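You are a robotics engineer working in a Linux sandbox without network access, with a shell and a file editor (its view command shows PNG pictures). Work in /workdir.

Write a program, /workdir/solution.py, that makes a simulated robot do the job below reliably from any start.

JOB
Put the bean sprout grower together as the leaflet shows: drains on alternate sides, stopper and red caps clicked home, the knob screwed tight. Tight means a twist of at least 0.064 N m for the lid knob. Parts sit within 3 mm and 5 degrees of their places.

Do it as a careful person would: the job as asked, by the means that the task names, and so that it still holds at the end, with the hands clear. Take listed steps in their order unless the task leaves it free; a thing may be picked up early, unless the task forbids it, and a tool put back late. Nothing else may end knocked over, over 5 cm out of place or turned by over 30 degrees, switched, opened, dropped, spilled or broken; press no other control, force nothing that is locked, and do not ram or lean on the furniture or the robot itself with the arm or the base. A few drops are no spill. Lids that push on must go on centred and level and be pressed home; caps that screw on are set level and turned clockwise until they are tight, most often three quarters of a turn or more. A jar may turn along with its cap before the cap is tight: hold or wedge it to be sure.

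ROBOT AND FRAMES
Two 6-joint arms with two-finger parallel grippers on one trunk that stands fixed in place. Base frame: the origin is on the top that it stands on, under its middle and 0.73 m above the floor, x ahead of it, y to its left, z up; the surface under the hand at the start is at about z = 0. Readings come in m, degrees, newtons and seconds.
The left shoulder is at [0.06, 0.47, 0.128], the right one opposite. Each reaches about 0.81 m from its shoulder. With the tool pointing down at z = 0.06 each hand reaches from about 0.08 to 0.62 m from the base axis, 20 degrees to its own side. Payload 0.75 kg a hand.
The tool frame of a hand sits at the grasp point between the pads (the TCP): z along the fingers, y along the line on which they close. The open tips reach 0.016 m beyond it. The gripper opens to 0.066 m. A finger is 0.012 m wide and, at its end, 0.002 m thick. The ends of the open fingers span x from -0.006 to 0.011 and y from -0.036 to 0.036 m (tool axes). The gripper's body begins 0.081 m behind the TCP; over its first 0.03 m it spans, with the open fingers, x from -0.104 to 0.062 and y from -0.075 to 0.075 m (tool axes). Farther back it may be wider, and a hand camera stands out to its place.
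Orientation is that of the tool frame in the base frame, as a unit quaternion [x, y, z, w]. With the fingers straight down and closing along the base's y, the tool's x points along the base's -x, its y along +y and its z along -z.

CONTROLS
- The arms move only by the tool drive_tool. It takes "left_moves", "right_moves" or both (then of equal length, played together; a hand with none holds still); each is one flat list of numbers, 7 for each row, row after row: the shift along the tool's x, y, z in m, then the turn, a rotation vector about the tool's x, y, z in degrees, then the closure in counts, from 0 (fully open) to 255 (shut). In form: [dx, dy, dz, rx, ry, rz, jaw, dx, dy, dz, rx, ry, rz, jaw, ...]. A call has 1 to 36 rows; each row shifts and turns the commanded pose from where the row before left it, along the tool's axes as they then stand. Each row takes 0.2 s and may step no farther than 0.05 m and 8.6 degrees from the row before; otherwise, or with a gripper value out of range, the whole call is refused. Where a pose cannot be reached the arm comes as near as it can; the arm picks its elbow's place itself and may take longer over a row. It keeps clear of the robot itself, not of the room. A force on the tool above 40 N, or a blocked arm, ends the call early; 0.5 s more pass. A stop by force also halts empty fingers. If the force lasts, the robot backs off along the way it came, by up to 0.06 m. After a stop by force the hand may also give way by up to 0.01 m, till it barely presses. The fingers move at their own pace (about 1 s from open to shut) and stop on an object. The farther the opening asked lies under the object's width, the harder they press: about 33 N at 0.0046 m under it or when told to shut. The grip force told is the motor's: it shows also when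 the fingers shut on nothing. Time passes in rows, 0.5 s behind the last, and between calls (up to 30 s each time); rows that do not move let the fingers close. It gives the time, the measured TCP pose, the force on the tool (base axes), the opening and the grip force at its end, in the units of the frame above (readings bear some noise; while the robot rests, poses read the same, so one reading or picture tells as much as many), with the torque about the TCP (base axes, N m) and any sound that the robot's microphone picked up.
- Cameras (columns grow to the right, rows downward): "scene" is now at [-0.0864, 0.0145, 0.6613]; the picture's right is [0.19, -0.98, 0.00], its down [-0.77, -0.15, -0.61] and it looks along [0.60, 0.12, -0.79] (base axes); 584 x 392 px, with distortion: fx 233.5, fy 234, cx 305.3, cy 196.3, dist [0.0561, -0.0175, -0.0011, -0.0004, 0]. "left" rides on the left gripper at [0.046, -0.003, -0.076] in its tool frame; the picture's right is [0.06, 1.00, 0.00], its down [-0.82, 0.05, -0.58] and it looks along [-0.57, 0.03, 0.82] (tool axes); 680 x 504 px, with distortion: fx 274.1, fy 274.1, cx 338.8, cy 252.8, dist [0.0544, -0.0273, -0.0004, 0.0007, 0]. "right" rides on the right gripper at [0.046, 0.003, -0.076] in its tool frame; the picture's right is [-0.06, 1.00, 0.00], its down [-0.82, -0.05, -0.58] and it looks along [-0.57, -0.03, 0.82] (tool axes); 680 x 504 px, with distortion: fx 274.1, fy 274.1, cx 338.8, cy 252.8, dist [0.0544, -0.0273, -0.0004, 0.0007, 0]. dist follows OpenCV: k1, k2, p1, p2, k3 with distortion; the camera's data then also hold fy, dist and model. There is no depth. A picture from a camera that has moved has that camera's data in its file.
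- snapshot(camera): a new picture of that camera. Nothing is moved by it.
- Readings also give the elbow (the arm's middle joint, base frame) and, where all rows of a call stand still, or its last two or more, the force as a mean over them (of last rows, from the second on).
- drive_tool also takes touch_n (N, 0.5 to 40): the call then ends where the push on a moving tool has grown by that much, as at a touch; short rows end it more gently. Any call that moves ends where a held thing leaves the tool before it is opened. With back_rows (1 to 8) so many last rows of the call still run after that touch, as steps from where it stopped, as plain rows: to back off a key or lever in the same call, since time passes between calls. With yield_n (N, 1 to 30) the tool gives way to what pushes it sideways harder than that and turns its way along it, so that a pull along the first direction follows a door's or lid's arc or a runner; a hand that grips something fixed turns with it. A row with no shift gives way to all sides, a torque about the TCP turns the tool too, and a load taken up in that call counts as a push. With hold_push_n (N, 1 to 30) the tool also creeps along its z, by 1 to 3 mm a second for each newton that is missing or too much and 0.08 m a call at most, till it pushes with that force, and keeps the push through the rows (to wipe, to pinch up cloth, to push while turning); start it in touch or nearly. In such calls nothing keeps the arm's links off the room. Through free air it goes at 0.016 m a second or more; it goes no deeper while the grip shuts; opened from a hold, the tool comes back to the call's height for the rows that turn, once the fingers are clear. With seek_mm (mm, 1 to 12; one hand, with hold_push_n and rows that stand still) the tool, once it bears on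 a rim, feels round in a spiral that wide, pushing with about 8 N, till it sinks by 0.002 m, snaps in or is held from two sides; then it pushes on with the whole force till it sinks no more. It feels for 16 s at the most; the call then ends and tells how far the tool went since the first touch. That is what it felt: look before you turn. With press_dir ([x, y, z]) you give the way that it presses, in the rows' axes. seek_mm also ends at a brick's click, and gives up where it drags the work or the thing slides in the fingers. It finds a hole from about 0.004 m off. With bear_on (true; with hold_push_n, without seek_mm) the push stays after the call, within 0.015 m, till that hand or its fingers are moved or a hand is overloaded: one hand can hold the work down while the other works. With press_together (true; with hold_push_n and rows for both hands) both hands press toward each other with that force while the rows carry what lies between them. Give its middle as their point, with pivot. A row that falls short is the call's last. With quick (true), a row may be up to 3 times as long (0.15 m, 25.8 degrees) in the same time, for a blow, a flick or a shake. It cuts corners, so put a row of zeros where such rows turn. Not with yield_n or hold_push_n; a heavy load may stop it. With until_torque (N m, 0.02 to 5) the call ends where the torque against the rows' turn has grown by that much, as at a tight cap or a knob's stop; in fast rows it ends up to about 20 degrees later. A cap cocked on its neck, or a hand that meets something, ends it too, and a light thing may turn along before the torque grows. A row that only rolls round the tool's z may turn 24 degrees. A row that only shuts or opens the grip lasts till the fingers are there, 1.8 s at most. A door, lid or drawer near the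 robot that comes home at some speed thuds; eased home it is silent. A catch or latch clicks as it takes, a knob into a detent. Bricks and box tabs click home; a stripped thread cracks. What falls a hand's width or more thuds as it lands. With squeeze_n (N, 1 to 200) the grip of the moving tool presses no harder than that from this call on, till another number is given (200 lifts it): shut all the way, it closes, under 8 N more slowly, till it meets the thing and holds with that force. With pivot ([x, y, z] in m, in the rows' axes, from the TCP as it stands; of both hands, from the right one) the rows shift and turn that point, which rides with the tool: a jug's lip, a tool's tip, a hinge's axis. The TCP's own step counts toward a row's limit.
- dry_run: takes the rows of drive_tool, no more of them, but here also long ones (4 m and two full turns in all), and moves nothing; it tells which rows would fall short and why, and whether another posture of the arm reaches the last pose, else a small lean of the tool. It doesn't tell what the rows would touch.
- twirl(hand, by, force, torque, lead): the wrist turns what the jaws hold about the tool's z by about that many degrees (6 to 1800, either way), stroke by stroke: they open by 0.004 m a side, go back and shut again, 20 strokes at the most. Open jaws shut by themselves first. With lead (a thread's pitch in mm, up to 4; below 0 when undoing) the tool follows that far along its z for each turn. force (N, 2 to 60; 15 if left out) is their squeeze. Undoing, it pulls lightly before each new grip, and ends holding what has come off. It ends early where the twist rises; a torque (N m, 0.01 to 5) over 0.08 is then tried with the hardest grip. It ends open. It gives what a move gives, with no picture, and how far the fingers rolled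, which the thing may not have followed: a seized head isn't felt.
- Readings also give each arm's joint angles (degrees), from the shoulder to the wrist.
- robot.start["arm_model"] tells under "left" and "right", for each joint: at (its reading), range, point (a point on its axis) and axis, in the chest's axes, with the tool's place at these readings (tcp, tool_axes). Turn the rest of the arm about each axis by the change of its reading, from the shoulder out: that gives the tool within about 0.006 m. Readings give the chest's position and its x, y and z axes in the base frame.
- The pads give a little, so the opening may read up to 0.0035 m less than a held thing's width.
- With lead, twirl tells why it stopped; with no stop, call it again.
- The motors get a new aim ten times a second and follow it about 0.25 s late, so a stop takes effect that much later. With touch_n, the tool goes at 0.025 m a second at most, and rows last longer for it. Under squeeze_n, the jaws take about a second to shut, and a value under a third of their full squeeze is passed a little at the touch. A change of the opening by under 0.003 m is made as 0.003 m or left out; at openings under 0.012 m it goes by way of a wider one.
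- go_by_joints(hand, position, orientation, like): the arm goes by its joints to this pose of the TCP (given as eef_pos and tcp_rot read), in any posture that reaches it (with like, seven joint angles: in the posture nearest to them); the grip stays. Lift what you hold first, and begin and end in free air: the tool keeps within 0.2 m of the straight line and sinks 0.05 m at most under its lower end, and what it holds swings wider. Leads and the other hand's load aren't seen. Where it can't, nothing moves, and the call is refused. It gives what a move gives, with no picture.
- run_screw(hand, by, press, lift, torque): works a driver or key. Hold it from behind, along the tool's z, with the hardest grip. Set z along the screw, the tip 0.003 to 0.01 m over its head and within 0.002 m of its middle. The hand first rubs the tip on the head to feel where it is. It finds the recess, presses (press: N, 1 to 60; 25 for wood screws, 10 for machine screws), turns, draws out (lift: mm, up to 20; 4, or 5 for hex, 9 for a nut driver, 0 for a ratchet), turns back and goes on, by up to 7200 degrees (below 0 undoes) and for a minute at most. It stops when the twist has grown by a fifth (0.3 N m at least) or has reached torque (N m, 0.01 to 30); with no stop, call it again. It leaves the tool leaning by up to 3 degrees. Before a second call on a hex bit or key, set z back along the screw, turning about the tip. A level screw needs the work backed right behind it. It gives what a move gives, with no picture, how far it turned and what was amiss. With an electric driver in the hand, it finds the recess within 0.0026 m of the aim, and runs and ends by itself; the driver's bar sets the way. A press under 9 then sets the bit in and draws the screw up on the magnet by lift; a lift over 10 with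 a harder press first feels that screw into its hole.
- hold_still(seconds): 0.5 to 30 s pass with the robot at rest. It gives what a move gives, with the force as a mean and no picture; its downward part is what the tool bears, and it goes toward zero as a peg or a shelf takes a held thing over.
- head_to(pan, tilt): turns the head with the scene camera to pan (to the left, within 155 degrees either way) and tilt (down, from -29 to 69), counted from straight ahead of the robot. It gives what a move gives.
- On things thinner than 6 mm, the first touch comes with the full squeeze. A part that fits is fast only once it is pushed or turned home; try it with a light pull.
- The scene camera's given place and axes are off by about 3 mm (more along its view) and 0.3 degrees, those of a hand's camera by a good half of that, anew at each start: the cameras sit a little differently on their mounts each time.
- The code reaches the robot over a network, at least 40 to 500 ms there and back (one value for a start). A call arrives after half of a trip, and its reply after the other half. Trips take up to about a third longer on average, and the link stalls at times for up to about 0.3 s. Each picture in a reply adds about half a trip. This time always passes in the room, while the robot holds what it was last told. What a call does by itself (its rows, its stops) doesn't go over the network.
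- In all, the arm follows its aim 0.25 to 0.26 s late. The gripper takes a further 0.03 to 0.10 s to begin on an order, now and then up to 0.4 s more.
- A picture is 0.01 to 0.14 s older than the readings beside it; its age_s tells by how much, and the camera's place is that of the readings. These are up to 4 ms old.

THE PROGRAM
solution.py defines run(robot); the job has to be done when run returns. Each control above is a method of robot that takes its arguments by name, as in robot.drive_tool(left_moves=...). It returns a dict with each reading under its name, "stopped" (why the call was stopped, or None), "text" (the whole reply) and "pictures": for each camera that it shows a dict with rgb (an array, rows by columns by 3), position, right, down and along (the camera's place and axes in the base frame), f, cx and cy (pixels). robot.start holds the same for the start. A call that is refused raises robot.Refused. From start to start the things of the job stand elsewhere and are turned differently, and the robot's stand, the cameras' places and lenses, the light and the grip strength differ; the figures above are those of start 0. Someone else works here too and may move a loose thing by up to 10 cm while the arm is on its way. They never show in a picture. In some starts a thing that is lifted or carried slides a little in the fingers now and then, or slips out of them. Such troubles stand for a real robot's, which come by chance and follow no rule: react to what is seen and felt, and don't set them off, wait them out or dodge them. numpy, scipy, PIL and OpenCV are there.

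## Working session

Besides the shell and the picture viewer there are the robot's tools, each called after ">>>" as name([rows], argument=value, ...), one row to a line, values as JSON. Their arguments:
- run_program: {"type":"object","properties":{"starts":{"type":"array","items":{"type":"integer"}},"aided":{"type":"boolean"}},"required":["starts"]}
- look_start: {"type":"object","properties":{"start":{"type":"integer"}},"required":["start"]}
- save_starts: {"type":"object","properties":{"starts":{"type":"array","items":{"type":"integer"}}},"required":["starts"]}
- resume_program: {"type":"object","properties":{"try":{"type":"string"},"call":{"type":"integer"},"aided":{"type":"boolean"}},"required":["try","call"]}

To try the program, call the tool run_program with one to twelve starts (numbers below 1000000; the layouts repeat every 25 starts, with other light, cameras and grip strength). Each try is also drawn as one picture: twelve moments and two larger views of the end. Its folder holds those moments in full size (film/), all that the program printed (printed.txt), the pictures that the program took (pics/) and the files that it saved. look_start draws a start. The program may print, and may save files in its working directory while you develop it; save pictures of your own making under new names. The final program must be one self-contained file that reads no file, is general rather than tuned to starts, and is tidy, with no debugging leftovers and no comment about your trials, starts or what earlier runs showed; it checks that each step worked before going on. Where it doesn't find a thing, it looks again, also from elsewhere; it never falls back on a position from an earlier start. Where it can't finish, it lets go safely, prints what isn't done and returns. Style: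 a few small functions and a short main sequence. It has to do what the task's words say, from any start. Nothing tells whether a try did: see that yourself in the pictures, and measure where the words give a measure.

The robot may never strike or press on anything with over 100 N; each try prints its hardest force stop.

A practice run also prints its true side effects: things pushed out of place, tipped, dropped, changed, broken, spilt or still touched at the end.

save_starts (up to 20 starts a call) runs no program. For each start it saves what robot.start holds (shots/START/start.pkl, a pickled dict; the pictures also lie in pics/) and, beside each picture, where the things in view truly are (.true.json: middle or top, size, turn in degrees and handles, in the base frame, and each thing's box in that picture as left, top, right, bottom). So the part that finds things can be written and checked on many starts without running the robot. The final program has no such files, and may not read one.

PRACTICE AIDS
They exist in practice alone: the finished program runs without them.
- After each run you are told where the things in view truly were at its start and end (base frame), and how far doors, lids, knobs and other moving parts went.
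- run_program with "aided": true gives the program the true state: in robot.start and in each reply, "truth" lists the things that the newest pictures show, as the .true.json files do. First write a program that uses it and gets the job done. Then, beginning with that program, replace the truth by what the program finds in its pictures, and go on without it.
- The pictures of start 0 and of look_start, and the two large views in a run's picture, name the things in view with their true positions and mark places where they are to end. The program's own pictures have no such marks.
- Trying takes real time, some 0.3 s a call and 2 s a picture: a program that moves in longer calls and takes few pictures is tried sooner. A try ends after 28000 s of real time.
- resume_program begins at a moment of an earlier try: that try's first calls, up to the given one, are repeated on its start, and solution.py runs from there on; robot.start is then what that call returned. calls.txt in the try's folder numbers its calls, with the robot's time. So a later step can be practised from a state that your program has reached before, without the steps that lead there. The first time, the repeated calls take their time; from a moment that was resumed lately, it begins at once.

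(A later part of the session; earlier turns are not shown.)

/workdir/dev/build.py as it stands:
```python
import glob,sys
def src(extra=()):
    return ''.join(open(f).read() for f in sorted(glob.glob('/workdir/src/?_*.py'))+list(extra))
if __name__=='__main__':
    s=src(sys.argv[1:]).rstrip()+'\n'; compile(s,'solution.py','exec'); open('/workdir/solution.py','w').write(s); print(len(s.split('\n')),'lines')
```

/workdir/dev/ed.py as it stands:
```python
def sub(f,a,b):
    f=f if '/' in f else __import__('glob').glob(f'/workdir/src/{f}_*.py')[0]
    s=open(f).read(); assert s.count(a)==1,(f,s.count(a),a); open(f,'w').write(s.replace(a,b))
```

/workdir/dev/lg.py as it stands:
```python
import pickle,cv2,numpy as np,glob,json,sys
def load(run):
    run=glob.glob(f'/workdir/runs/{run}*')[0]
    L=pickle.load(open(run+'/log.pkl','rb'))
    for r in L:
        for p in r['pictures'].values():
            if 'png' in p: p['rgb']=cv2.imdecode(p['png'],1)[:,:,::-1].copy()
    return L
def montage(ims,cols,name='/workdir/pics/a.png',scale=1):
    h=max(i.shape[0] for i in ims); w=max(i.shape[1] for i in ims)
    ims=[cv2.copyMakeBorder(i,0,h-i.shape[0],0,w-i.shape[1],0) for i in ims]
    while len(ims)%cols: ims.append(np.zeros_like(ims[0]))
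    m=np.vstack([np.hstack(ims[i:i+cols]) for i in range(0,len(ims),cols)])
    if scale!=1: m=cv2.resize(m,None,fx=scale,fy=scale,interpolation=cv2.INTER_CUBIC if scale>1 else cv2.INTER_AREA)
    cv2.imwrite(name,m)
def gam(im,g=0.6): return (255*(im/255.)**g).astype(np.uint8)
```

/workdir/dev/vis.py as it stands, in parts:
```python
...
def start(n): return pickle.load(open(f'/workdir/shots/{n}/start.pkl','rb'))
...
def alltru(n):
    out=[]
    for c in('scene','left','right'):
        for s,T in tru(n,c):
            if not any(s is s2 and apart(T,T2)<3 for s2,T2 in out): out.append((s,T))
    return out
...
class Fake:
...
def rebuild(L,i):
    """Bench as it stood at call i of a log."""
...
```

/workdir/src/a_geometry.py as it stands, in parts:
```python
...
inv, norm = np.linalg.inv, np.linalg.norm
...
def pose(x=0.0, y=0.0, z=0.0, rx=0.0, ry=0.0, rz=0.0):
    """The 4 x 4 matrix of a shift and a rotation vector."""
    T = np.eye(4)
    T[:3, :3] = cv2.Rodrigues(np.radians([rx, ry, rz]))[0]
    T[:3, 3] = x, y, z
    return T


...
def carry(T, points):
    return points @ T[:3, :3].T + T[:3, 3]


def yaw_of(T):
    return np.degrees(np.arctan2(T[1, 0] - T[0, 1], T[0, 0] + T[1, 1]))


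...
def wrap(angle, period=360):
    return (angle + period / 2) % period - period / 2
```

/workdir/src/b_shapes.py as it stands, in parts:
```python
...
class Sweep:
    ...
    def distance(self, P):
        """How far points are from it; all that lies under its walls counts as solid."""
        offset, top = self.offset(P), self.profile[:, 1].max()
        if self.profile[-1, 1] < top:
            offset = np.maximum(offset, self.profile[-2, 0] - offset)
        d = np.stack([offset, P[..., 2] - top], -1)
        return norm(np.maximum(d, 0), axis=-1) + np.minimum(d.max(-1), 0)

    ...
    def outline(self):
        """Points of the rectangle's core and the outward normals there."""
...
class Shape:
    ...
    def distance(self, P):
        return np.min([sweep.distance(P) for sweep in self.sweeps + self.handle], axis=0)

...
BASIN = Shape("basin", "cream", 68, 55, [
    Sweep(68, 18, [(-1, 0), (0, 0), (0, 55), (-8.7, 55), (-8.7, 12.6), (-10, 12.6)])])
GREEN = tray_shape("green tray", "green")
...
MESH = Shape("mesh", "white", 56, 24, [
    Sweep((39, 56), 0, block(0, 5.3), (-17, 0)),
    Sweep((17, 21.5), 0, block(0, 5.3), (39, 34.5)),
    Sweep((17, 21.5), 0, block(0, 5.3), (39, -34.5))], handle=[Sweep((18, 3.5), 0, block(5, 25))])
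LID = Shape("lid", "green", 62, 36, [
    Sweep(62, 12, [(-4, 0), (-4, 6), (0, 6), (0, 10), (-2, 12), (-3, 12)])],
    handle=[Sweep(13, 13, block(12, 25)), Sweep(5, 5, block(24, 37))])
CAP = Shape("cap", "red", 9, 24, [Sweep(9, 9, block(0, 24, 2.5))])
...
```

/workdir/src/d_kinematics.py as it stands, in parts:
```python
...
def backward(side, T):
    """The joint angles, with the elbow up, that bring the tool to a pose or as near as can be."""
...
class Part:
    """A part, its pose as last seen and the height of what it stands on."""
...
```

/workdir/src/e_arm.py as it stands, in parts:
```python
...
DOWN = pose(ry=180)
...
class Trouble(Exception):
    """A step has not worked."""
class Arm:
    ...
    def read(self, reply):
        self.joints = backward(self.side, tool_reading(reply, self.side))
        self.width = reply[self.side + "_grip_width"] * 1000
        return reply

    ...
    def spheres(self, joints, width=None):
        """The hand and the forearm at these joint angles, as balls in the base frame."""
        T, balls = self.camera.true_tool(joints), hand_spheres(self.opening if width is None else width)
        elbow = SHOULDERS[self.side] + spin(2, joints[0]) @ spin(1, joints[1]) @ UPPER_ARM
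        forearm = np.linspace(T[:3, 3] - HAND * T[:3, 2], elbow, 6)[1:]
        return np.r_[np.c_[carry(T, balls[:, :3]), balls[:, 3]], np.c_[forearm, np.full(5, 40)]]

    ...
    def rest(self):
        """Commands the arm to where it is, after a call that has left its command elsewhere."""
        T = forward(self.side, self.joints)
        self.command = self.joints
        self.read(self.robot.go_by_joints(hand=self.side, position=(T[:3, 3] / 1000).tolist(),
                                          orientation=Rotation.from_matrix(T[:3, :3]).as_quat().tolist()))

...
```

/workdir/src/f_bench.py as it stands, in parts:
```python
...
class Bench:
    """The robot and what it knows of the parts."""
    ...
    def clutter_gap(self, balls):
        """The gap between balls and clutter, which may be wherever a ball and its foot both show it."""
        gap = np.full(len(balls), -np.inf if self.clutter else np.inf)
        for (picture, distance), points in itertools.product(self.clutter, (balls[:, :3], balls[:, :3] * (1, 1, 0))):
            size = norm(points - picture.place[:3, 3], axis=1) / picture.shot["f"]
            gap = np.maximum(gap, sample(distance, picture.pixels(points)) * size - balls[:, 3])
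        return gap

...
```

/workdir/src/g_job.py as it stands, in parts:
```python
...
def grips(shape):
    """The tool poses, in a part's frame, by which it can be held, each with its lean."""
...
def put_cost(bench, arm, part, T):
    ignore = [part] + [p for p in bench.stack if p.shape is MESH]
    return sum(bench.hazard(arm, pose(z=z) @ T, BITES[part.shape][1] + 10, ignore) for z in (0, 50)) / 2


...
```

```bash
cd /workdir; cat dev/p1a.txt dev/p1b.txt; cut -c1-220 runs/016*/printed.txt | head -230
```

```text
0 S:l0/0 G:l0/0 M:r0/0 C:r0/0 G:l6/30 M:r7/20 C:r1/5 G:l106/5 M:r154/0 C:r0/0 B:l0/0 C:l0/0 L:r6/20 K:l6/20 3s
1 S:l4/20 G:l0/0 M:r0/0 C:r0/0 G:l1/0 M:r66/20 C:r1/5 G:l154/0 M:r145/20 C:r0/0 B:l3/5 C:l3/10 L:r3/15 K:r2/10 4s
2 S:l0/0 G:l3/10 M:r0/0 C:r1/0 G:l0/0 M:r4/20 C:r1/5 G:l76/30 M:r154/0 C:l1/5 B:l0/0 C:l2/5 L:r14/30 K:r4/20 3s
3 S:l1/5 G:l0/0 M:r2/10 C:r2/10 G:l0/0 M:r151/30 C:r4/10 G:l154/0 M:r154/0 C:r2/10 B:l5/20 C:r4/15 L:r25/30 K:r3/10 6s
4 S:l2/5 G:l0/0 M:r0/0 C:l0/0 G:l11/30 M:r7/15 C:r1/5 G:l154/0 M:r154/0 C:l2/5 B:l0/0 C:r3/15 L:r2/10 K:r3/15 4s
5 S:l1/5 G:l0/0 M:r0/0 C:r1/0 G:l4/15 M:r62/15 C:l1/5 G:l154/0 M:r155/5 C:l4/20 B:l0/0 C:r4/20 L:r6/20 K:l4/20 5s
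6 S:l2/10 G:l1/0 M:r0/0 C:r0/0 G:r4/15 M:r22/20 C:r1/5 G:l147/0 M:r154/0 C:l6/30 B:l0/0 C:l1/5 L:r3/15 K:r4/15 5s
7 S:r3/15 G:l0/0 M:r0/0 C:r1/5 G:l0/0 M:r145/10 C:r0/0 G:l154/0 M:r154/0 C:r2/10 B:l5/10 C:r2/10 L:r5/20 K:r4/20 5s
8 S:l6/30 G:l0/0 M:r0/0 C:r0/0 G:l16/15 M:r6/30 C:l0/0 G:l154/0 M:r155/5 C:l1/5 B:l0/0 C:r4/20 L:r7/30 K:r4/20 5s
9 S:l2/10 G:l0/0 M:r0/0 C:r0/0 G:l5/20 M:r33/15 C:l0/0 G:l146/5 M:r154/0 C:l2/10 B:l0/0 C:r3/15 L:r3/15 K:r5/20 4s
10 S:l4/20 G:l0/0 M:r1/5 C:r1/5 G:r0/0 M:r140/30 C:r0/0 G:l154/0 M:r154/0 C:r0/0 B:l3/10 C:l4/15 L:r2/10 K:r3/5 5s
11 S:l1/5 G:l1/0 M:r0/0 C:r0/0 G:l4/15 M:r81/20 C:r0/0 G:l152/5 M:r154/0 C:r0/0 B:l0/0 C:r3/15 L:r6/30 K:l4/15 5s
12 S:l3/15 G:l0/0 M:r0/0 C:l0/0 G:l1/5 M:r4/15 C:r1/5 G:l140/5 M:r154/0 C:r2/5 B:l2/5 C:l2/5 L:r3/10 K:r4/20 4s
13 S:l0/0 G:l0/0 M:r0/0 C:r2/0 G:l3/15 M:r10/20 C:r2/10 G:l130/5 M:r154/0 C:l4/20 B:l0/0 C:l0/0 L:r7/30 K:r4/15 6s
14 S:l1/5 G:l0/0 M:r0/0 C:l1/0 G:l4/20 M:r86/10 C:r0/0 G:l154/0 M:r154/0 C:r2/10 B:l1/5 C:r2/10 L:r6/30 K:r3/15 4s
15 S:l2/10 G:l1/5 M:r0/0 C:l0/0 G:l6/15 M:r7/30 C:l0/0 G:l146/20 M:r155/5 C:r1/0 B:l0/0 C:r4/20 L:r7/30 K:l8/30 4s
16 S:l3/15 G:l1/5 M:r0/0 C:r0/0 G:l6/20 M:r27/20 C:r2/5 G:l154/0 M:r155/5 C:l2/10 B:l1/0 C:r4/20 L:r6/15 K:r4/20 4s
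17 S:l3/10 G:r0/0 M:r0/0 C:r0/0 G:l0/0 M:r70/30 C:l2/5 G:l157/5 M:r154/0 C:l6/30 B:l4/20 C:r3/15 L:r1/5 K:r2/10 5s
18 S:l0/0 G:l0/0 M:l0/0 C:l0/0 G:l4/20 M:r1/5 C:l0/0 G:l154/0 M:r156/10 C:r3/5 B:l0/0 C:l30/30 L:r116/30 K:l11/20 6s
19 S:l4/15 G:l0/0 M:r2/10 C:r0/0 G:l1/0 M:r119/30 C:r0/0 G:l151/5 M:r154/0 C:r4/10 B:l2/10 C:r1/5 L:r2/10 K:r3/5 6s
20 S:l3/15 G:l0/0 M:r1/5 C:r0/0 G:l0/0 M:r97/30 C:r0/0 G:l155/5 M:r154/0 C:r0/0 B:l3/15 C:l4/15 L:r1/5 K:l6/30 5s
21 S:l2/10 G:l2/10 M:r0/0 C:r1/0 G:l6/30 M:r14/30 C:l3/10 G:l154/0 M:r154/0 C:l9/20 B:l2/5 C:r9/20 L:r25/20 K:l11/30 6s
22 S:l1/5 G:l0/0 M:r0/0 C:r0/0 G:l5/20 M:r12/20 C:l0/0 G:l140/0 M:r154/0 C:r1/5 B:l0/0 C:r3/15 L:r8/20 K:r4/15 4s
23 S:l2/10 G:l0/0 M:r0/0 C:l1/5 G:l1/5 M:r7/30 C:l0/0 G:l148/30 M:r154/0 C:r0/0 B:l1/5 C:r3/15 L:r84/30 K:r4/15 3s
24 S:l2/5 G:l1/0 M:r0/0 C:l1/5 G:l2/10 M:l0/0 C:l0/0 G:l150/5 M:r154/0 C:r11/20 B:l1/5 C:r4/20 L:r4/15 K:l12/30 5s
  travel left 9 cost 0.0
  travel right 9 cost 0.0
  travel left 14 cost 819.1
  travel left 23 cost 446.1
  travel left 15 cost 8.1
  travel left 9 cost 15.6
  travel left 9 cost 529.9
  travel right 18 cost 870.3
  travel right 13 cost 0.0
  travel right 24 cost 0.0
  travel right 7 cost 0.0
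  travel right 22 cost 1121.2
===== stopper 23
plan 22.0 left [465.1   41.43   0.     0.     0.    -0.  ] grip 105.00000000000001 10.00000000000005 place 0.0
  travel left 21 cost 827.8
  find stopper [-2.02  2.44 -0.    0.04 -0.01  0.  ] share 0.79 count 60 score 0.50
  at grip [ 0.18  0.84  0.5  -0.23 -0.14 -0.13]
  closed 10.6
  travel left 16 cost 0.0
  find stopper [-2.89  0.85 -0.63 -0.2   1.65  0.  ] share 0.81 count 34 score 0.49
  find basin [-1.15 -0.24 -1.18  0.79 -0.05  0.16] share 0.88 count 86 score 0.59
  find basin [-0.69  0.19 -0.15  0.87 -0.82  0.27] share 0.72 count 56 score 0.38
    aim [ 0.77 -0.25 -0.01  0.02  0.69 -0.15] gap 7.5
    aim [-0.45 -1.17  0.02 -0.08  0.92 -0.18] gap 5.4
    aim [-0.6  -0.6   0.02  0.05  0.94 -0.18] gap 5.1
    aim [-0.52 -0.45  0.01  0.05  0.93 -0.18] gap 5.0
  landing [-0.52 -0.45  0.01  0.05  0.93 -0.18] ([257.0, 1.0, 36.0], 166.0, 2, [0.019, 0.054]) ([257.0, 0.0, 28.0], -108.0, 0, [0.0, 0.055])
  sunk [ 0.52 -0.15 -0.27  0.31  0.3   0.36]
  push 7 [ 0.77  0.25 -0.71  0.21 -0.09  0.64] [-0.2, 2.4, 12.2]
  push 11 [ 1.01  0.89 -1.12  0.28 -0.28  0.9 ] [0.8, 1.0, 18.7]
   # 41 drive_tool None ['heard: snap']
  push 15 [ 0.79  0.85 -2.22  0.32 -0.38  0.93] [-0.4, 3.6, 21.8]
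===== green tray 44
plan 20.0 left [429.66 172.34   0.     0.     0.     3.73] grip -90.00000000000001 0.0 place 0.0
  travel left 13 cost 0.0
  find green tray [ 0.48  0.14  0.64 -0.   -0.41  0.07] share 1.00 count 164 score 0.76
  pipe marks {0: 13, 90: 12, 180: 15, 270: 110}
plan 20.0 left [430.13 172.51   0.64   0.33  -0.31 -86.2 ] grip -90.00000000000001 0.0 place 0.0
  travel left 13 cost 0.0
  find green tray [ 0.83  0.2   1.76  0.12 -0.24 -0.1 ] share 0.96 count 150 score 0.69
  at grip [-0.06  0.22 -0.62 -0.22  0.07 -0.13]
  closed 2.1
  travel right 11 cost 503.3
  find basin [ 2.58  2.06 -0.17  0.21  0.15 -0.67] share 0.90 count 210 score 0.12
  travel left 8 cost 0.0
  find green tray [ 0.9   1.16 -0.83  0.09  0.54 -0.7 ] share 0.82 count 152 score 0.18
    aim [ 1.22  0.38  0.    0.26  0.51 -0.77] gap 9.0
    aim [ 0.17 -0.42  0.   -0.    0.81 -0.42] gap 6.4
  find green tray [ 0.07  0.11  0.13 -0.03 -0.07 -0.  ] share 0.86 count 159 score 0.18
  landing [ 0.23 -0.33  0.   -0.05  0.76 -0.42] ([257.0, 0.0, 84.0], -108.0, 1, [0.061, 0.107]) ([257.0, 0.0, 28.0], -108.0, 0, [0.0, 0.055])
  find green tray [ 0.9   0.41  2.09  0.19 -1.1  -0.18] share 0.82 count 154 score 0.13
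  sunk [ 0.02 -0.16  0.78 -0.36  0.13 -0.06] [-0.92 -0.59 -1.29 -0.55  1.24  0.11]
  travel left 20 cost 1112.0
  find green tray [-0.39 -0.29 -0.17 -0.36  0.34  0.19] share 0.85 count 183 score 0.18
  sits [-0.39 -0.29 -0.17 -0.36  0.34  0.19] ([257.0, 1.0, 71.0], -108.0, 0, [0.049, 0.093])
===== mesh 65
plan 20.0 right [ 424.55 -158.89    0.      0.      0.    -83.44] grip 180.0 0.0 place 0.0
  travel right 4 cost 0.0
  find mesh [ 0.76 -0.85  0.83 -0.27  0.11  0.17] share 0.87 count 98 score 0.61
  at grip [-0.36 -1.55 -1.03  0.39 -0.33  0.04]
  closed 4.7
  travel left 20 cost 865.2
  find green tray [ 0.18 -1.93 -0.38  1.04 -0.25  0.78] share 0.94 count 119 score 0.44
  travel right 15 cost 0.1
  find mesh [ 0.3   0.53  0.51  0.38 -0.28  0.11] share 0.84 count 86 score 0.54
  landing [ 0.38  0.7  -0.01  0.62 -0.44  0.15] ([257.0, 1.0, 110.0], -107.0, 2, [0.096, 0.123]) ([257.0, 1.0, 71.0], -108.0, 0, [0.049, 0.093])
  find mesh [ 0.83  0.53 -0.72  3.98 -0.73 -0.01] share 0.67 count 29 score 0.20
  sunk [ 3.08  1.09 -8.28  4.57 -2.32 -0.06] [ 2.23  0.55 -7.58  0.59 -1.59 -0.1 ]
  find mesh [-0.98  0.23  0.77  0.27 -0.04 -0.05] share 0.82 count 84 score 0.51
    aim [-3.68  0.17  0.01  0.37 -0.    0.11] gap 11.7
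    aim [-0.56 -0.86  0.02 -0.07 -0.05 -0.01] gap 6.4
    aim [ 2.44  0.03 -0.01  0.04 -0.43 -0.02] gap 4.0
    aim [-1.25  1.33 -0.02  0.42  0.42  0.27] gap 4.2
    aim [ 0.14  1.02 -0.02  0.27  0.22 -0.04] gap 4.3
    aim [ 0.28  0.95 -0.02  0.27  0.19 -0.04] gap 4.5
    aim [ 1.35 -0.6   0.   -0.35 -0.05 -0.19] gap 4.6
    aim [ 0.39  0.96 -0.02 -0.08  0.25 -0.04] gap 5.2
  find mesh [ 0.47 -0.14 -0.4  -0.18  0.01 -0.1 ] share 0.81 count 83 score 0.49
  landing [-0.04 -0.33  0.01 -0.44  0.41 -0.14] ([256.0, 1.0, 109.0], -108.0, 1, [0.095, 0.122]) ([257.0, 1.0, 71.0], -108.0, 0, [0.049, 0.093])
  find mesh [ 1.81 -3.25 -0.85 -6.21  1.6  -0.07] share 0.96 count 64 score 0.64
  sunk [ 0.71 -2.87  0.39 -7.08  1.95 -0.57] [-1.07  0.4   1.2  -0.87  0.33 -0.51]
  find mesh [ 0.04 -0.29  0.58 -0.67 -0.1   0.17] share 0.84 count 86 score 0.52
  landing [ 0.6  -0.34  0.   -0.69 -0.48 -0.17] ([256.0, 1.0, 112.0], -108.0, 0, [0.1, 0.125]) ([257.0, 1.0, 71.0], -108.0, 0, [0.049, 0.093])
  find mesh [-0.49 -4.71 -1.71  0.63  4.53  0.51] share 0.77 count 77 score 0.48
  sunk [-1.88 -4.4   1.79  0.04  4.31  0.43] [-1.39  0.32  3.45 -0.59 -0.22 -0.07]
  find mesh [-1.3  -0.28  0.29  0.    5.09  0.01] share 0.83 count 86 score 0.53
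    aim [-1.04  1.56 -0.02 -0.14  5.06 -0.04] gap 7.7
    aim [-0.57  0.31 -0.    0.19  0.27 -0.1 ] gap 5.4
  find mesh [-0.13  0.4   0.31  0.22  0.23  0.01] share 0.88 count 90 score 0.58
  landing [-0.67  0.7  -0.01  0.41  0.47 -0.09] ([257.0, 2.0, 109.0], -108.0, 2, [0.095, 0.123]) ([257.0, 1.0, 71.0], -108.0, 0, [0.049, 0.093])
  find mesh [-0.76 -0.47 -0.69  0.3  -0.38 -0.18] share 0.80 count 36 score 0.44
  sunk [-0.49  0.11 -3.37  0.67 -1.09 -0.17] [ 0.25  0.58 -2.66  0.37 -0.72  0.01]
  down [ 1.05  0.38  1.54 -0.02 -0.11 -0.06]
  travel right 11 cost 392.0
  find mesh [ 0.84 -0.88  1.18 -0.11  0.02  0.14] share 0.89 count 49 score 0.18
  sits [ 0.84 -0.88  1.18 -0.11  0.02  0.14] ([256.0, 0.0, 69.0], -108.0, 0, [0.057, 0.081])
===== cap 107
plan 12.293730026512188 left [379.06  23.52   0.     0.     0.     0.  ] grip 150.0 0.0 place -149.99999999999997
  travel left 5 cost 0.0
  find cap [-0.97  1.15 -0.22  0.01  0.01  0.  ] share 1.00 count 70 score 0.64
  at grip [-0.6  -1.42 -0.36  0.02  0.19 -0.19]
  closed 16.9
  travel left 18 cost 0.0
  find cap [-0.23  0.36 -0.02  1.15  0.8   0.  ] share 0.91 count 51 score 0.41
  find green tray [-0.65  0.32 -1.42 -0.    0.1  -0.52] share 0.75 count 54 score 0.59
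  find green tray [-0.19 -0.01 -1.66 -0.13  0.14  0.06] share 0.85 count 46 score 0.65
    aim [ 1.43 -1.67 -0.   -0.3  -0.09  0.04] gap 6.8
    aim [-1.34  1.08  0.    0.17  0.47 -0.12] gap 7.4
    aim [-0.49  0.12  0.   -0.04  0.18 -0.13] gap 6.8
  landing [-0.49  0.12  0.   -0.04  0.18 -0.13] ([246.0, -35.0, 92.0], 35.0, 1, [0.079, 0.104]) ([257.0, 0.0, 71.0], -108.0, 0, [0.049, 0.093])
  sunk [-0.17 -0.24  1.45 -0.36  0.26 -0.13]
  push 7 [-0.3  -0.36  1.34 -0.32  0.67  0.07] [0.9, -4.4, 16.1]
   # 123 drive_tool None ['heard: snap']
  push 11 [ 0.06 -0.38  0.73 -0.37  0.77  0.1 ] [0.6, -1.8, 18.4]
===== green tray 126
plan 25.27414470343212 right [188.36 181.4    0.     0.     0.     0.33] grip 90.0 30.000000000000018 place 180.0
  travel left 10 cost 447.6
  travel right 21 cost 1002.0
  find green tray [-0.66 -1.12 -0.61 -0.03  0.02  0.13] share 0.93 count 174 score 0.66
  pipe marks {0: 8, 90: 14, 180: 11, 270: 89}
plan 26.15229955158853 left [187.71 180.28  -0.61  -0.03  -0.01 -89.54] grip -1.4033418597069755e-14 29.999999999999964 place 180.0
  travel right 21 cost 987.3
  travel left 7 cost 426.1
  find green tray [ 0.8   5.35  0.77 -0.14 -0.04  3.34] share 0.06 count 11 score 0.00
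  travel left 4 cost 8.9
  hunted green tray [101.55 148.71  -2.95  -0.19  -0.2    2.38] score 0.33
plan 21.057719977861986 right [101.55 148.71   0.     0.     0.     2.38] grip -1.4033418597069752e-14 0.0 place 180.0
  travel left 11 cost 446.8
  travel right 19 cost 952.0
  find green tray [ 0.09 -0.79 -0.56 -0.03 -0.14 -0.25] share 0.99 count 161 score 0.80
  pipe marks {90: 13, 180: 11, 270: 99}
plan 36.08785946026782 left [101.67 147.92  -0.56   0.09  -0.13 -87.87] grip 90.0 30.000000000000018 place 180.0
  travel right 19 cost 946.9
  travel left 16 cost 973.8
  find green tray [-0.63 -0.51 -0.79 -0.2   0.03  0.1 ] share 0.90 count 104 score 0.64
  at grip [ 1.32  1.03 -0.67 -0.05  0.02  0.36]
  closed 2.1
  travel right 8 cost 486.6
  find green tray [-0.24 -0.31 -0.89  0.17  0.23  0.04] share 0.99 count 125 score 0.33
  travel left 40 cost 1515.6
   # 149 drive_tool None ['left hand out of reach, approached as far as the arm can: row 4 (row 4: the arm would meet the other arm; short by 0.008 m and 0.0 degrees)']
  find green tray [-1.31  0.15  1.75 -0.34 -0.1  -0.24] share 0.92 count 49 score 0.63
    aim [ 112.86  224.91    0.21  -16.94   -3.14 -160.29] gap -42.7
   # 152 drive_tool None ['left hand out of reach, approached as far as the arm can: row 30 (row 30: joint 6 at its end (1 is at the shoulder); short by 0.003 m and 3.0 degrees)']
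   # 153 drive_tool None ['left hand out of reach, approached as far as the arm can: row 2 (row 2: joint 6 at its end (1 is at the shoulder); short by 0.005 m and 7.0 degrees)']
    aim [ 18.16  90.83   0.2  -31.45  28.37 -16.85] gap -14.7
   # 154 drive_tool None ['left hand out of reach, approached as far as the arm can: row 1 (row 1: joint 6 at its end (1 is at the shoulder); short by 0.017 m and 8.0 degrees)']
    aim [ 17.74  91.01   0.2  -31.38  28.39 -17.  ] gap -14.2
   # 155 drive_tool None ['left hand out of reach, approached as far as the arm can: row 1 (row 1: joint 6 at its end (1 is at the shoulder); short by 0.017 m and 8.0 degrees)']
    aim [ 15.13  88.65   0.2  -32.43  28.63 -16.98] gap -11.5
   # 156 drive_tool None ['left hand out of reach, approached as far as the arm can: row 1 (row 1: joint 6 at its end (1 is at the shoulder); short by 0.016 m and 8.0 degrees)']
    aim [ 14.42  90.35   0.21 -32.9   28.72 -17.59] gap -11.8
   # 157 drive_tool None ['left hand out of reach, approached as far as the arm can: row 1 (row 1: joint 6 at its end (1 is at the shoulder); short by 0.015 m and 8.0 degrees)']
    aim [ 14.85  90.23   0.21 -33.47  28.84 -17.05] gap -13.4
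   # 158 drive_tool None ['left hand out of reach, approached as far as the arm can: row 1 (row 1: joint 6 at its end (1 is at the shoulder); short by 0.016 m and 8.0 degrees)']
    aim [ 13.36  91.45   0.22 -33.96  28.85 -17.69] gap -14.2
   # 159 drive_tool None ['left hand out of reach, approached as far as the arm can: row 1 (row 1: joint 6 at its end (1 is at the shoulder); short by 0.017 m and 8.0 degrees)']
    aim [ 13.54  91.71   0.22 -34.87  29.01 -17.61] gap -15.8
   # 160 drive_tool None ['left hand out of reach, approached as far as the arm can: row 1 (row 1: joint 6 at its end (1 is at the shoulder); short by 0.013 m and 7.0 degrees)']
  find green tray [-2.55 -1.02 -1.53  0.6  -0.42 -0.7 ] share 0.78 count 108 score 0.28
    aim [  9.4   93.27   0.24 -35.26  28.54 -18.46] gap -15.9
   # 162 drive_tool None ['left hand out of reach, approached as far as the arm can: row 1 (row 1: joint 6 at its end (1 is at the shoulder); short by 0.013 m and 7.0 degrees)']
    aim [  8.62  94.9    0.25 -35.83  28.63 -18.91] gap -17.1
   # 163 drive_tool None ['left hand out of reach, approached as far as the arm can: row 1 (row 1: joint 6 at its end (1 is at the shoulder); short by 0.013 m and 7.0 degrees)']
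    aim [  8.08  95.03   0.25 -36.74  28.89 -18.72] gap -18.5
   # 164 drive_tool None ['left hand out of reach, approached as far as the arm can: row 1 (row 1: joint 6 at its end (1 is at the shoulder); short by 0.014 m and 7.0 degrees)']
    aim [  6.93  97.13   0.26 -37.63  29.03 -19.3 ] gap -20.6
   # 165 drive_tool None ['left hand out of reach, approached as far as the arm can: row 1 (row 1: joint 6 at its end (1 is at the shoulder); short by 0.013 m and 7.0 degrees)']
    aim [  6.75  97.99   0.26 -38.6   29.13 -19.53] gap -22.0
   # 166 drive_tool None ['left hand out of reach, approached as far as the arm can: row 1 (row 1: joint 6 at its end (1 is at the shoulder); short by 0.014 m and 7.0 degrees)']
    aim [  5.52  99.49   0.27 -39.2   29.38 -19.69] gap -23.2
   # 167 drive_tool None ['left hand out of reach, approached as far as the arm can: row 1 (row 1: joint 6 at its end (1 is at the shoulder); short by 0.014 m and 7.0 degrees)']
    aim [  5.19  99.74   0.28 -40.07  29.66 -19.32] gap -24.2
   # 168 drive_tool None ['left hand out of reach, approached as far as the arm can: row 1 (row 1: joint 6 at its end (1 is at the shoulder); short by 0.015 m and 7.0 degrees)']
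    aim [  3.72 102.4    0.29 -40.96  29.94 -20.  ] gap -26.0
   # 169 drive_tool None ['left hand out of reach, approached as far as the arm can: row 1 (row 1: joint 6 at its end (1 is at the shoulder); short by 0.016 m and 7.0 degrees)']
  find green tray [ 1.58 -0.47 -0.43 -0.12 -0.36  0.06] share 0.75 count 98 score 0.35
    aim [  3.76 102.48   0.29 -41.91  29.86 -19.99] gap -28.1
   # 171 drive_tool None ['left hand out of reach, approached as far as the arm can: row 1 (row 1: joint 6 at its end (1 is at the shoulder); short by 0.015 m and 7.0 degrees)']
    aim [  2.86 103.61   0.3  -42.83  30.18 -19.98] gap -29.9
   # 172 drive_tool None ['left hand out of reach, approached as far as the arm can: row 1 (row 1: joint 6 at its end (1 is at the shoulder); short by 0.015 m and 7.0 degrees)']
    aim [  2.12 104.23   0.3  -43.65  30.45 -20.03] gap -30.5
   # 173 drive_tool None ['left hand out of reach, approached as far as the arm can: row 1 (row 1: joint 6 at its end (1 is at the shoulder); short by 0.016 m and 7.0 degrees)']
    aim [  0.85 105.67   0.31 -44.88  30.69 -20.46] gap -33.4
   # 174 drive_tool None ['left hand out of reach, approached as far as the arm can: row 1 (row 1: joint 6 at its end (1 is at the shoulder); short by 0.015 m and 8.0 degrees)']
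    aim [  0.59 106.67   0.31 -45.56  30.86 -20.51] gap -34.2
   # 175 drive_tool None ['left hand out of reach, approached as far as the arm can: row 1 (row 1: joint 6 at its end (1 is at the shoulder); short by 0.013 m and 7.0 degrees)']
    aim [ -0.17 107.1    0.32 -46.64  31.12 -20.65] gap -35.2
   # 176 drive_tool None ['left hand out of reach, approached as far as the arm can: row 1 (row 1: joint 6 at its end (1 is at the shoulder); short by 0.014 m and 7.0 degrees)']
    aim [ -0.76 106.16   0.32 -47.12  31.47 -19.52] gap -34.1
   # 177 drive_tool None ['left hand out of reach, approached as far as the arm can: row 1 (row 1: joint 6 at its end (1 is at the shoulder); short by 0.014 m and 7.0 degrees)']
    aim [ -3.13 106.55   0.33 -48.27  31.85 -19.92] gap -33.3
   # 178 drive_tool None ['left hand out of reach, approached as far as the arm can: row 1 (row 1: joint 6 at its end (1 is at the shoulder); short by 0.014 m and 7.0 degrees)']
  find green tray [ 1.2   0.56 -0.58  1.12  0.08  1.29] share 0.69 count 76 score 0.38
    aim [ -3.02 105.8    0.33 -47.65  32.66 -18.84] gap -33.8
   # 180 drive_tool None ['left hand out of reach, approached as far as the arm can: row 1 (row 1: joint 6 at its end (1 is at the shoulder); short by 0.013 m and 7.0 degrees)']
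    aim [ -3.86 107.7    0.34 -49.06  32.74 -20.27] gap -33.9
   # 181 drive_tool None ['left hand out of reach, approached as far as the arm can: row 1 (row 1: joint 6 at its end (1 is at the shoulder); short by 0.014 m and 7.0 degrees)']
    aim [ -4.36 106.2    0.33 -49.6   32.96 -19.29] gap -33.8
   # 182 drive_tool None ['left hand out of reach, approached as far as the arm can: row 1 (row 1: joint 6 at its end (1 is at the shoulder); short by 0.014 m and 7.0 degrees)']
    aim [ -5.3  104.44   0.33 -50.67  33.32 -18.67] gap -34.0
   # 183 drive_tool None ['left hand out of reach, approached as far as the arm can: row 1 (row 1: joint 6 at its end (1 is at the shoulder); short by 0.013 m and 7.0 degrees)']
    aim [ -5.82 103.05   0.33 -51.57  33.55 -18.04] gap -34.1
   # 184 drive_tool None ['left hand out of reach, approached as far as the arm can: row 1 (row 1: joint 6 at its end (1 is at the shoulder); short by 0.013 m and 7.0 degrees)']
    aim [ -7.24 102.82   0.33 -53.    33.89 -18.08] gap -34.4
   # 185 drive_tool None ['left hand out of reach, approached as far as the arm can: row 1 (row 1: joint 6 at its end (1 is at the shoulder); short by 0.014 m and 7.0 degrees)']
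    aim [ -9.93 104.23   0.35 -53.58  34.45 -17.01] gap -34.4
   # 186 drive_tool None ['left hand out of reach, approached as far as the arm can: row 1 (row 1: joint 6 at its end (1 is at the shoulder); short by 0.014 m and 7.0 degrees)']
    aim [-11.62 105.16   0.36 -55.04  34.93 -17.16] gap -34.7
   # 187 drive_tool None ['left hand out of reach, approached as far as the arm can: row 1 (row 1: joint 6 at its end (1 is at the shoulder); short by 0.012 m and 6.0 degrees)']
  landing [-12.01 103.85   0.36 -55.99  35.37 -16.39] ([142.0, 43.0, 69.0], 41.0, 48, [-0.008, 0.146]) ([238.0, -78.0, 71.0], -109.0, 0, [0.049, 0.093])
   # 188 drive_tool stopped in row 2 (left hand): the arm was blocked; the commanded pose is now the measured one ['left hand out of reach, approached as far as the arm can: row 1 (row 1: joint 6 at its end (1 is at the 
   # 189 go_by_joints None ['stops so far: 1']
Traceback (most recent call last):
  File "solution.py", line 1332, in run
    try: main(spy)
         ~~~~^^^^^
  File "solution.py", line 1356, in main
    b=robot.bench=Bench(robot); b.survey(); assemble(b)
                                            ~~~~~~~~^^^
  File "solution.py", line 1296, in assemble
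    top = put(bench, shape, top, pose(z=top.shape.height - NESTING, rz=turn), nest)
  File "solution.py", line 1280, in put
    fit(bench, arm, part, base, turned)
    ~~~^^^^^^^^^^^^^^^^^^^^^^^^^^^^^^^^
  File "solution.py", line 1220, in nest
    arm.sink(inside[2, 3] - 3)
    ~~~~~~~~^^^^^^^^^^^^^^^^^^
  File "solution.py", line 819, in sink
    return self.follow(list(np.linspace(self.joints, goal, count + 1)[1:]), learn=False)
```

View /workdir/runs/016_start4/film.png

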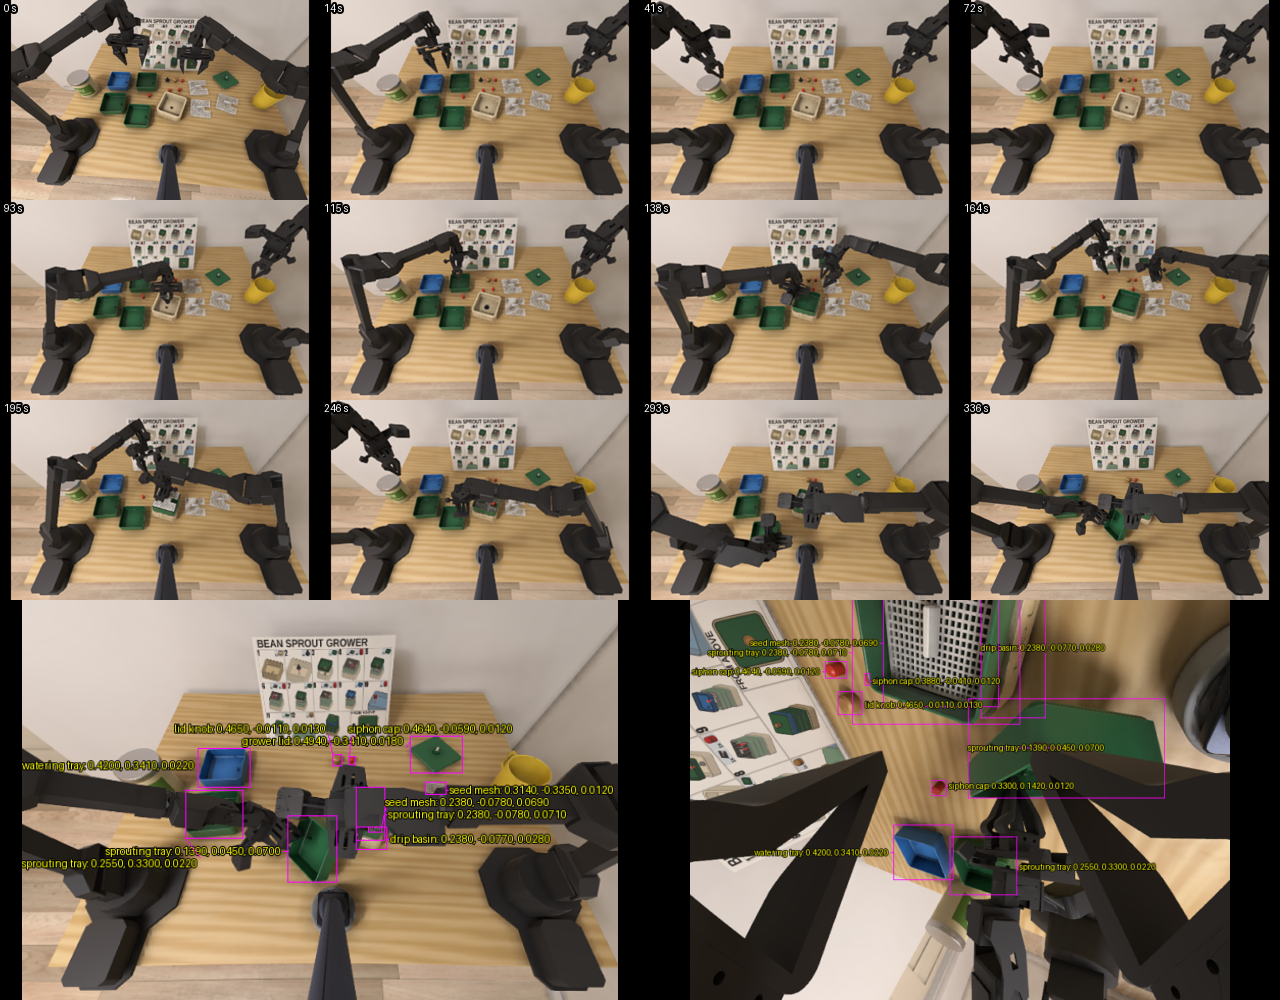

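```bash
cd /workdir
cd dev; cat > q1.py <<'E'
from vis import *
L=load('016')
print(L[149]['text'][:1500])
b=rebuild(L,149)
for i in (149,):
    l,r=b.left,b.right
    l.read(L[i]); r.read(L[i]); l.opening=2
    A,B=l.spheres(l.joints),r.spheres(r.joints)
    g=norm(A[:,None,:3]-B[:,:3],axis=2)-A[:,3:]-B[:,3]; k=np.unravel_index(g.argmin(),g.shape); print(g.min(),k,A[k[0]],B[k[1]],l.joints,r.joints)
    for a in (l,r): a.camera.errors=a.camera.errors*0
    A,B=l.spheres(l.joints),r.spheres(r.joints)
    g=norm(A[:,None,:3]-B[:,:3],axis=2)-A[:,3:]-B[:,3]; k=np.unravel_index(g.argmin(),g.shape); print(g.min(),k,A[k[0]],B[k[1]])
print({k:v for k,v in L[0]['arm_model']['left'].items()} if 'arm_model' in L[0] else L[0].keys())
ims=[]
for pic,d in b.clutter:
    im=(np.clip(pic.rgb[:,:,::-1],0,1)*255).astype(np.uint8); im[d==0]=im[d==0]//2+np.uint8([0,0,120]); ims.append(im)
ims.append(cv2.imread('/workdir/start0/pics/000_scene.png'))
montage(ims,2)
E
python3 q1.py
```

```text
time_s: 291.1
left_eef_pos: [0.0928, 0.0774, 0.1933]
left_tcp_rot: [-0.037, 0.951, -0.001, 0.308]
left_contact_force: [1.8, 5.2, -38.0]
left_ft_torque: [-1.07, 0.12, -0.29]
left_grip_width: 0.0021
left_finger_force: 33.0
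left_joint angles: [102.0, 10.1, 0.0, 91.0, -34.7, 89.0, 110.2]
left_elbow: [0.0371, 0.3609, 0.4129]
left hand out of reach, approached as far as the arm can: row 4 (row 4: the arm would meet the other arm; short by 0.008 m and 0.0 degrees)
right_eef_pos: [0.1514, -0.016, 0.2533]
right_tcp_rot: [-0.606, 0.746, -0.12, 0.249]
right_contact_force: [-2.1, -8.7, 28.0]
right_ft_torque: [3.4, 1.55, 0.97]
right_grip_width: 0.0655
right_finger_force: 0.0
right_joint angles: [91.6, 14.0, 0.0, 72.6, -31.4, 86.7, 13.3]
right_elbow: [0.0562, -0.3401, 0.405]
left joints allow a turn about the tool's z of: [30.0, -60.0]
chest position: [-0.0, 0.0001, 0.1281]
chest axes: [[1.0, 0.0, 0.0], [0.0, 1.0, 0.0], [0.0, 0.0, 1.0]]
head pan, tilt: [0.1, 58.0]
-24.472300993380003 (np.int64(13), np.int64(13)) [109.6   87.03 339.31  36.  ] [107.02  53.49 372.88  36.  ] [-102.     10.01   91.07   34.64   89.07 -110.2 ] [ 91.6   13.87  72.72 -31.4   86.7   13.39]
-30.78931975795875 (np.int64(13), np.int64(13)) [ 96.4   81.32 341.61  36.  ] [103.16  56.26 373.62  36.  ]
{'at': [50.38, 9.4, 0.0, 67.35, 0.18, 103.98, 50.15], 'range': [[-175.0, 175.0], [-104.0, 70.0], [0.0, 0.0], [2.0, 178.0], [-175.0, 175.0], [-105.0, 126.0], [-175.0, 175.0]], 'point': [[0.06, 0.47, -0.048], [0.06, 0.47, 0.0], [0.06, 0.47, 0.0], [0.1287, 0.387, 0.2863], [0.2529, 0.2371, 0.3321], [0.315, 0.1621, 0.355], [0.3139, 0.1629, 0.2503]], 'axis': [[0.0, 0.0, -1.0], [0.7702, 0.6378, 0.0], [0.0, 0.0, 0.0], [0.7702, 0.6378, 0.0], [-0.6208, 0.7497, -0.2292], [0.7707, 0.6372, -0.003], [0.0105, -0.0079, 0.9999]], 'slides': [False, False, False, False, False, False, False], 'tcp': [0.3129, 0.1637, 0.1553], 'tool_axes': [[-0.9999, 0.0039, 0.0098], [0.004, 1.0, 0.0079], [-0.0097, 0.0079, -0.9999]]}
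```

View /workdir/pics/a.png

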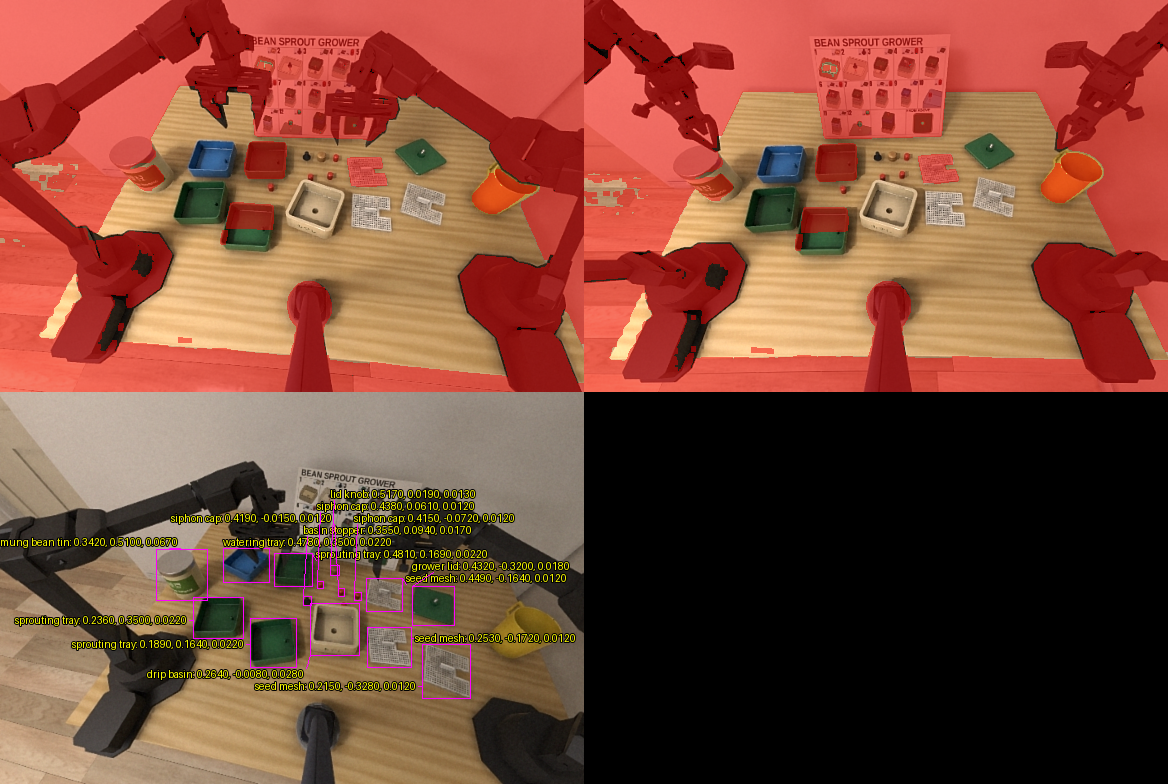

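```bash
cd /workdir/dev; python3 - <<'E'
from ed import sub
sub('f','''KNOB: 1}
''','''KNOB: 1}
CLUTTER_HEIGHT = 275
TRUNK = np.array([(0, 0, z, 40.0) for z in range(20, 700, 40)])
''')
sub('f','''        gaps.append(self.clutter_gap(balls).min() + 4)
        gaps.append((balls[:, 2] - balls[:, 3])[balls[:, 3] > 12].min(initial=99))
        if others is not None:
            gaps.append((norm(balls[:, None, :3] - others[:, :3], axis=2) - balls[:, 3:] - others[:, 3]).min() - 15)
''','''        lows = centres[:, 2] - radii
        gaps.append(np.maximum(self.clutter_gap(balls) + 4, lows - CLUTTER_HEIGHT).min())
        gaps.append(lows[radii > 12].min(initial=99))
        robot = TRUNK if others is None else np.r_[TRUNK, others]
        gaps.append((norm(centres[:, None] - robot[:, :3], axis=2) - radii[:, None] - robot[:, 3]).min() - 15)
''')
sub('e','''            if reply["stopped"]:
                self.rest()
                raise Trouble(f"the {self.side} arm was stopped ({reply['stopped']})")''','''            if reply["stopped"] or "out of reach" in reply["text"]:
                self.rest()
                raise Trouble(f"the {self.side} arm has not got there ({reply['stopped'] or 'out of reach'})")''')
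E
cat > q2.py <<'E'
from vis import *
b=Bench(Fake(start(4))); 
def best(arm,shape,T,stack):
    part=Part(shape,T); b.parts=list(stack); b.stack=list(stack)
    r=sorted((put_cost(b,arm,part,T@g)+abs(l)/5,l,round(yaw_of(g@DOWN))) for g,l in grips(shape) if abs(l)<=20)
    return r
for x in (170,200,230):
  for y in (-40,-20,0):
    B=pose(x,y,rz=-90); st=[Part(BASIN,B)]; out=[]
    z=49
    for k in range(4):
        T=B@pose(z=z,rz=180*k); r=best(b.left,GREEN,T,st); st.append(Part(GREEN,T)); z+=38
        if k==3: out.append('tray l: '+' '.join('%.0f/%d'%(min(c for c,l,g in r if wrap(g-w)==0),w) for w in (0,90,180,-90)))
        if k==2:
            r=best(b.right,MESH,T@pose(z=8),st); out.append('mesh r: '+' '.join('%.0f/%d'%(min(c for c,l,g in r if wrap(g-w)==0),w) for w in (0,180)))
    for a in b.arms:
        r=best(a,CAP,T@pose(36,0,8),st); out.append('cap %s %.0f/%d'%(a.side[0],r[0][0],r[0][1]))
    T=B@pose(z=201); r=best(b.right,LID,T,st); out.append('lid %.0f/%d'%r[0][:2]); st.append(Part(LID,T))
    for a in b.arms: out.append('knob j2 %.0f'%backward(a.side,pose(x,y,249)@DOWN)[2])
    print(x,y,*out,sep=' | ')
for n in range(25):
    P=alltru(n); B=[T for s,T in P if s is BASIN][0]
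    def gap(T):
        pts=carry(T,np.c_[(lambda c,o:c+o*18)(*BASIN.sweeps[0].outline()),np.zeros(len(BASIN.sweeps[0].outline()[0]))])
        return min(s.distance(carry(inv(U),pts)).min() for s,U in P if s is not BASIN)
    print(n,B[:2,3],'%.0f'%gap(B),[[round(gap(pose(x,y,rz=-90))) for y in (-40,-20,0)] for x in (170,200,230)])
E
python3 q2.py
```

```text
170 | -40 | mesh r: 3/0 0/180 | tray l: 4/0 2/90 3/180 0/-90 | cap l 0/0 | cap r 0/0 | lid 0/0 | knob j2 11 | knob j2 62
170 | -20 | mesh r: 3/0 0/180 | tray l: 3/0 1/90 2/180 0/-90 | cap l 0/0 | cap r 1/0 | lid 1/0 | knob j2 32 | knob j2 54
170 | 0 | mesh r: 3/0 0/180 | tray l: 2/0 0/90 1/180 0/-90 | cap l 0/0 | cap r 2/-5 | lid 1/-5 | knob j2 45 | knob j2 45
200 | -40 | mesh r: 1/0 0/180 | tray l: 3/0 0/90 2/180 0/-90 | cap l 1/0 | cap r 0/0 | lid 0/0 | knob j2 11 | knob j2 59
200 | -20 | mesh r: 2/0 0/180 | tray l: 2/0 0/90 2/180 0/-90 | cap l 0/0 | cap r 1/-5 | lid 1/-5 | knob j2 24 | knob j2 51
200 | 0 | mesh r: 2/0 0/180 | tray l: 1/0 0/90 1/180 0/-90 | cap l 0/0 | cap r 2/-10 | lid 2/-5 | knob j2 41 | knob j2 41
230 | -40 | mesh r: 0/0 0/180 | tray l: 4/0 0/90 2/180 0/-90 | cap l 1/-5 | cap r 1/0 | lid 1/0 | knob j2 11 | knob j2 55
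230 | -20 | mesh r: 1/0 0/180 | tray l: 3/0 0/90 1/180 0/-90 | cap l 0/0 | cap r 1/-5 | lid 1/-5 | knob j2 11 | knob j2 46
230 | 0 | mesh r: 1/0 0/180 | tray l: 2/0 0/90 0/180 0/-90 | cap l 0/0 | cap r 2/-10 | lid 2/-10 | knob j2 34 | knob j2 34
0 [264.  -8.] 19 [[11, 31, 20], [8, 28, 20], [5, 25, 24]]
1 [267. -52.] 28 [[40, 20, 0], [39, 19, -1], [39, 19, -1]]
2 [246.  10.] 22 [[4, 23, 43], [0, 20, 40], [-4, 16, 36]]
3 [242. -61.] 31 [[39, 19, -1], [37, 17, -1], [36, 16, -1]]
4 [257.   0.] 29 [[-2, 17, 37], [-3, 17, 37], [-2, 17, 37]]
5 [290.   5.] 27 [[-5, -4, 15], [-5, -4, 14], [-5, -4, 14]]
6 [267. -21.] 17 [[12, 27, 7], [11, 27, 7], [11, 27, 7]]
7 [246. -66.] 20 [[13, -1, -1], [13, -1, -1], [13, -1, -1]]
8 [257.  20.] 20 [[-5, -3, 15], [-5, -4, 13], [-5, -4, 13]]
9 [268.   2.] 23 [[-5, 11, 31], [-5, 11, 31], [-5, 10, 30]]
10 [279. -51.] 25 [[35, 15, -1], [32, 12, -1], [32, 12, -1]]
11 [244.  -8.] 19 [[-5, 8, 16], [-5, 8, 16], [-5, 8, 16]]
12 [268.  -1.] 28 [[5, 25, 45], [0, 20, 40], [-5, 15, 34]]
13 [282.  -4.] 20 [[4, 24, 27], [1, 21, 26], [-2, 18, 26]]
14 [258. -12.] 26 [[-2, 17, 34], [-2, 17, 34], [-2, 17, 35]]
15 [282.   9.] 29 [[8, 27, 46], [-1, 18, 37], [-5, 11, 30]]
16 [277.  12.] 43 [[1, 21, 41], [3, 23, 42], [5, 25, 45]]
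17 [307. -64.] 22 [[-1, -1, -1], [-1, 0, -1], [-1, -1, -1]]
18 [306.  18.] 21 [[-5, -5, -5], [-5, -5, -5], [-5, -5, -5]]
19 [275. -55.] 31 [[23, 3, -1], [23, 3, -1], [25, 6, -1]]
20 [292. -55.] 37 [[43, 23, 3], [42, 22, 2], [39, 21, 1]]
21 [291. -10.] 26 [[-2, 18, 30], [-2, 18, 30], [-1, 19, 32]]
22 [262.  -8.] 37 [[-3, 16, 24], [-3, 16, 24], [-3, 17, 29]]
23 [283.  -5.] 32 [[9, 29, 48], [6, 26, 46], [5, 25, 45]]
24 [300.  -6.] 19 [[-5, -5, -5], [-5, -5, -5], [-5, -5, -5]]
```

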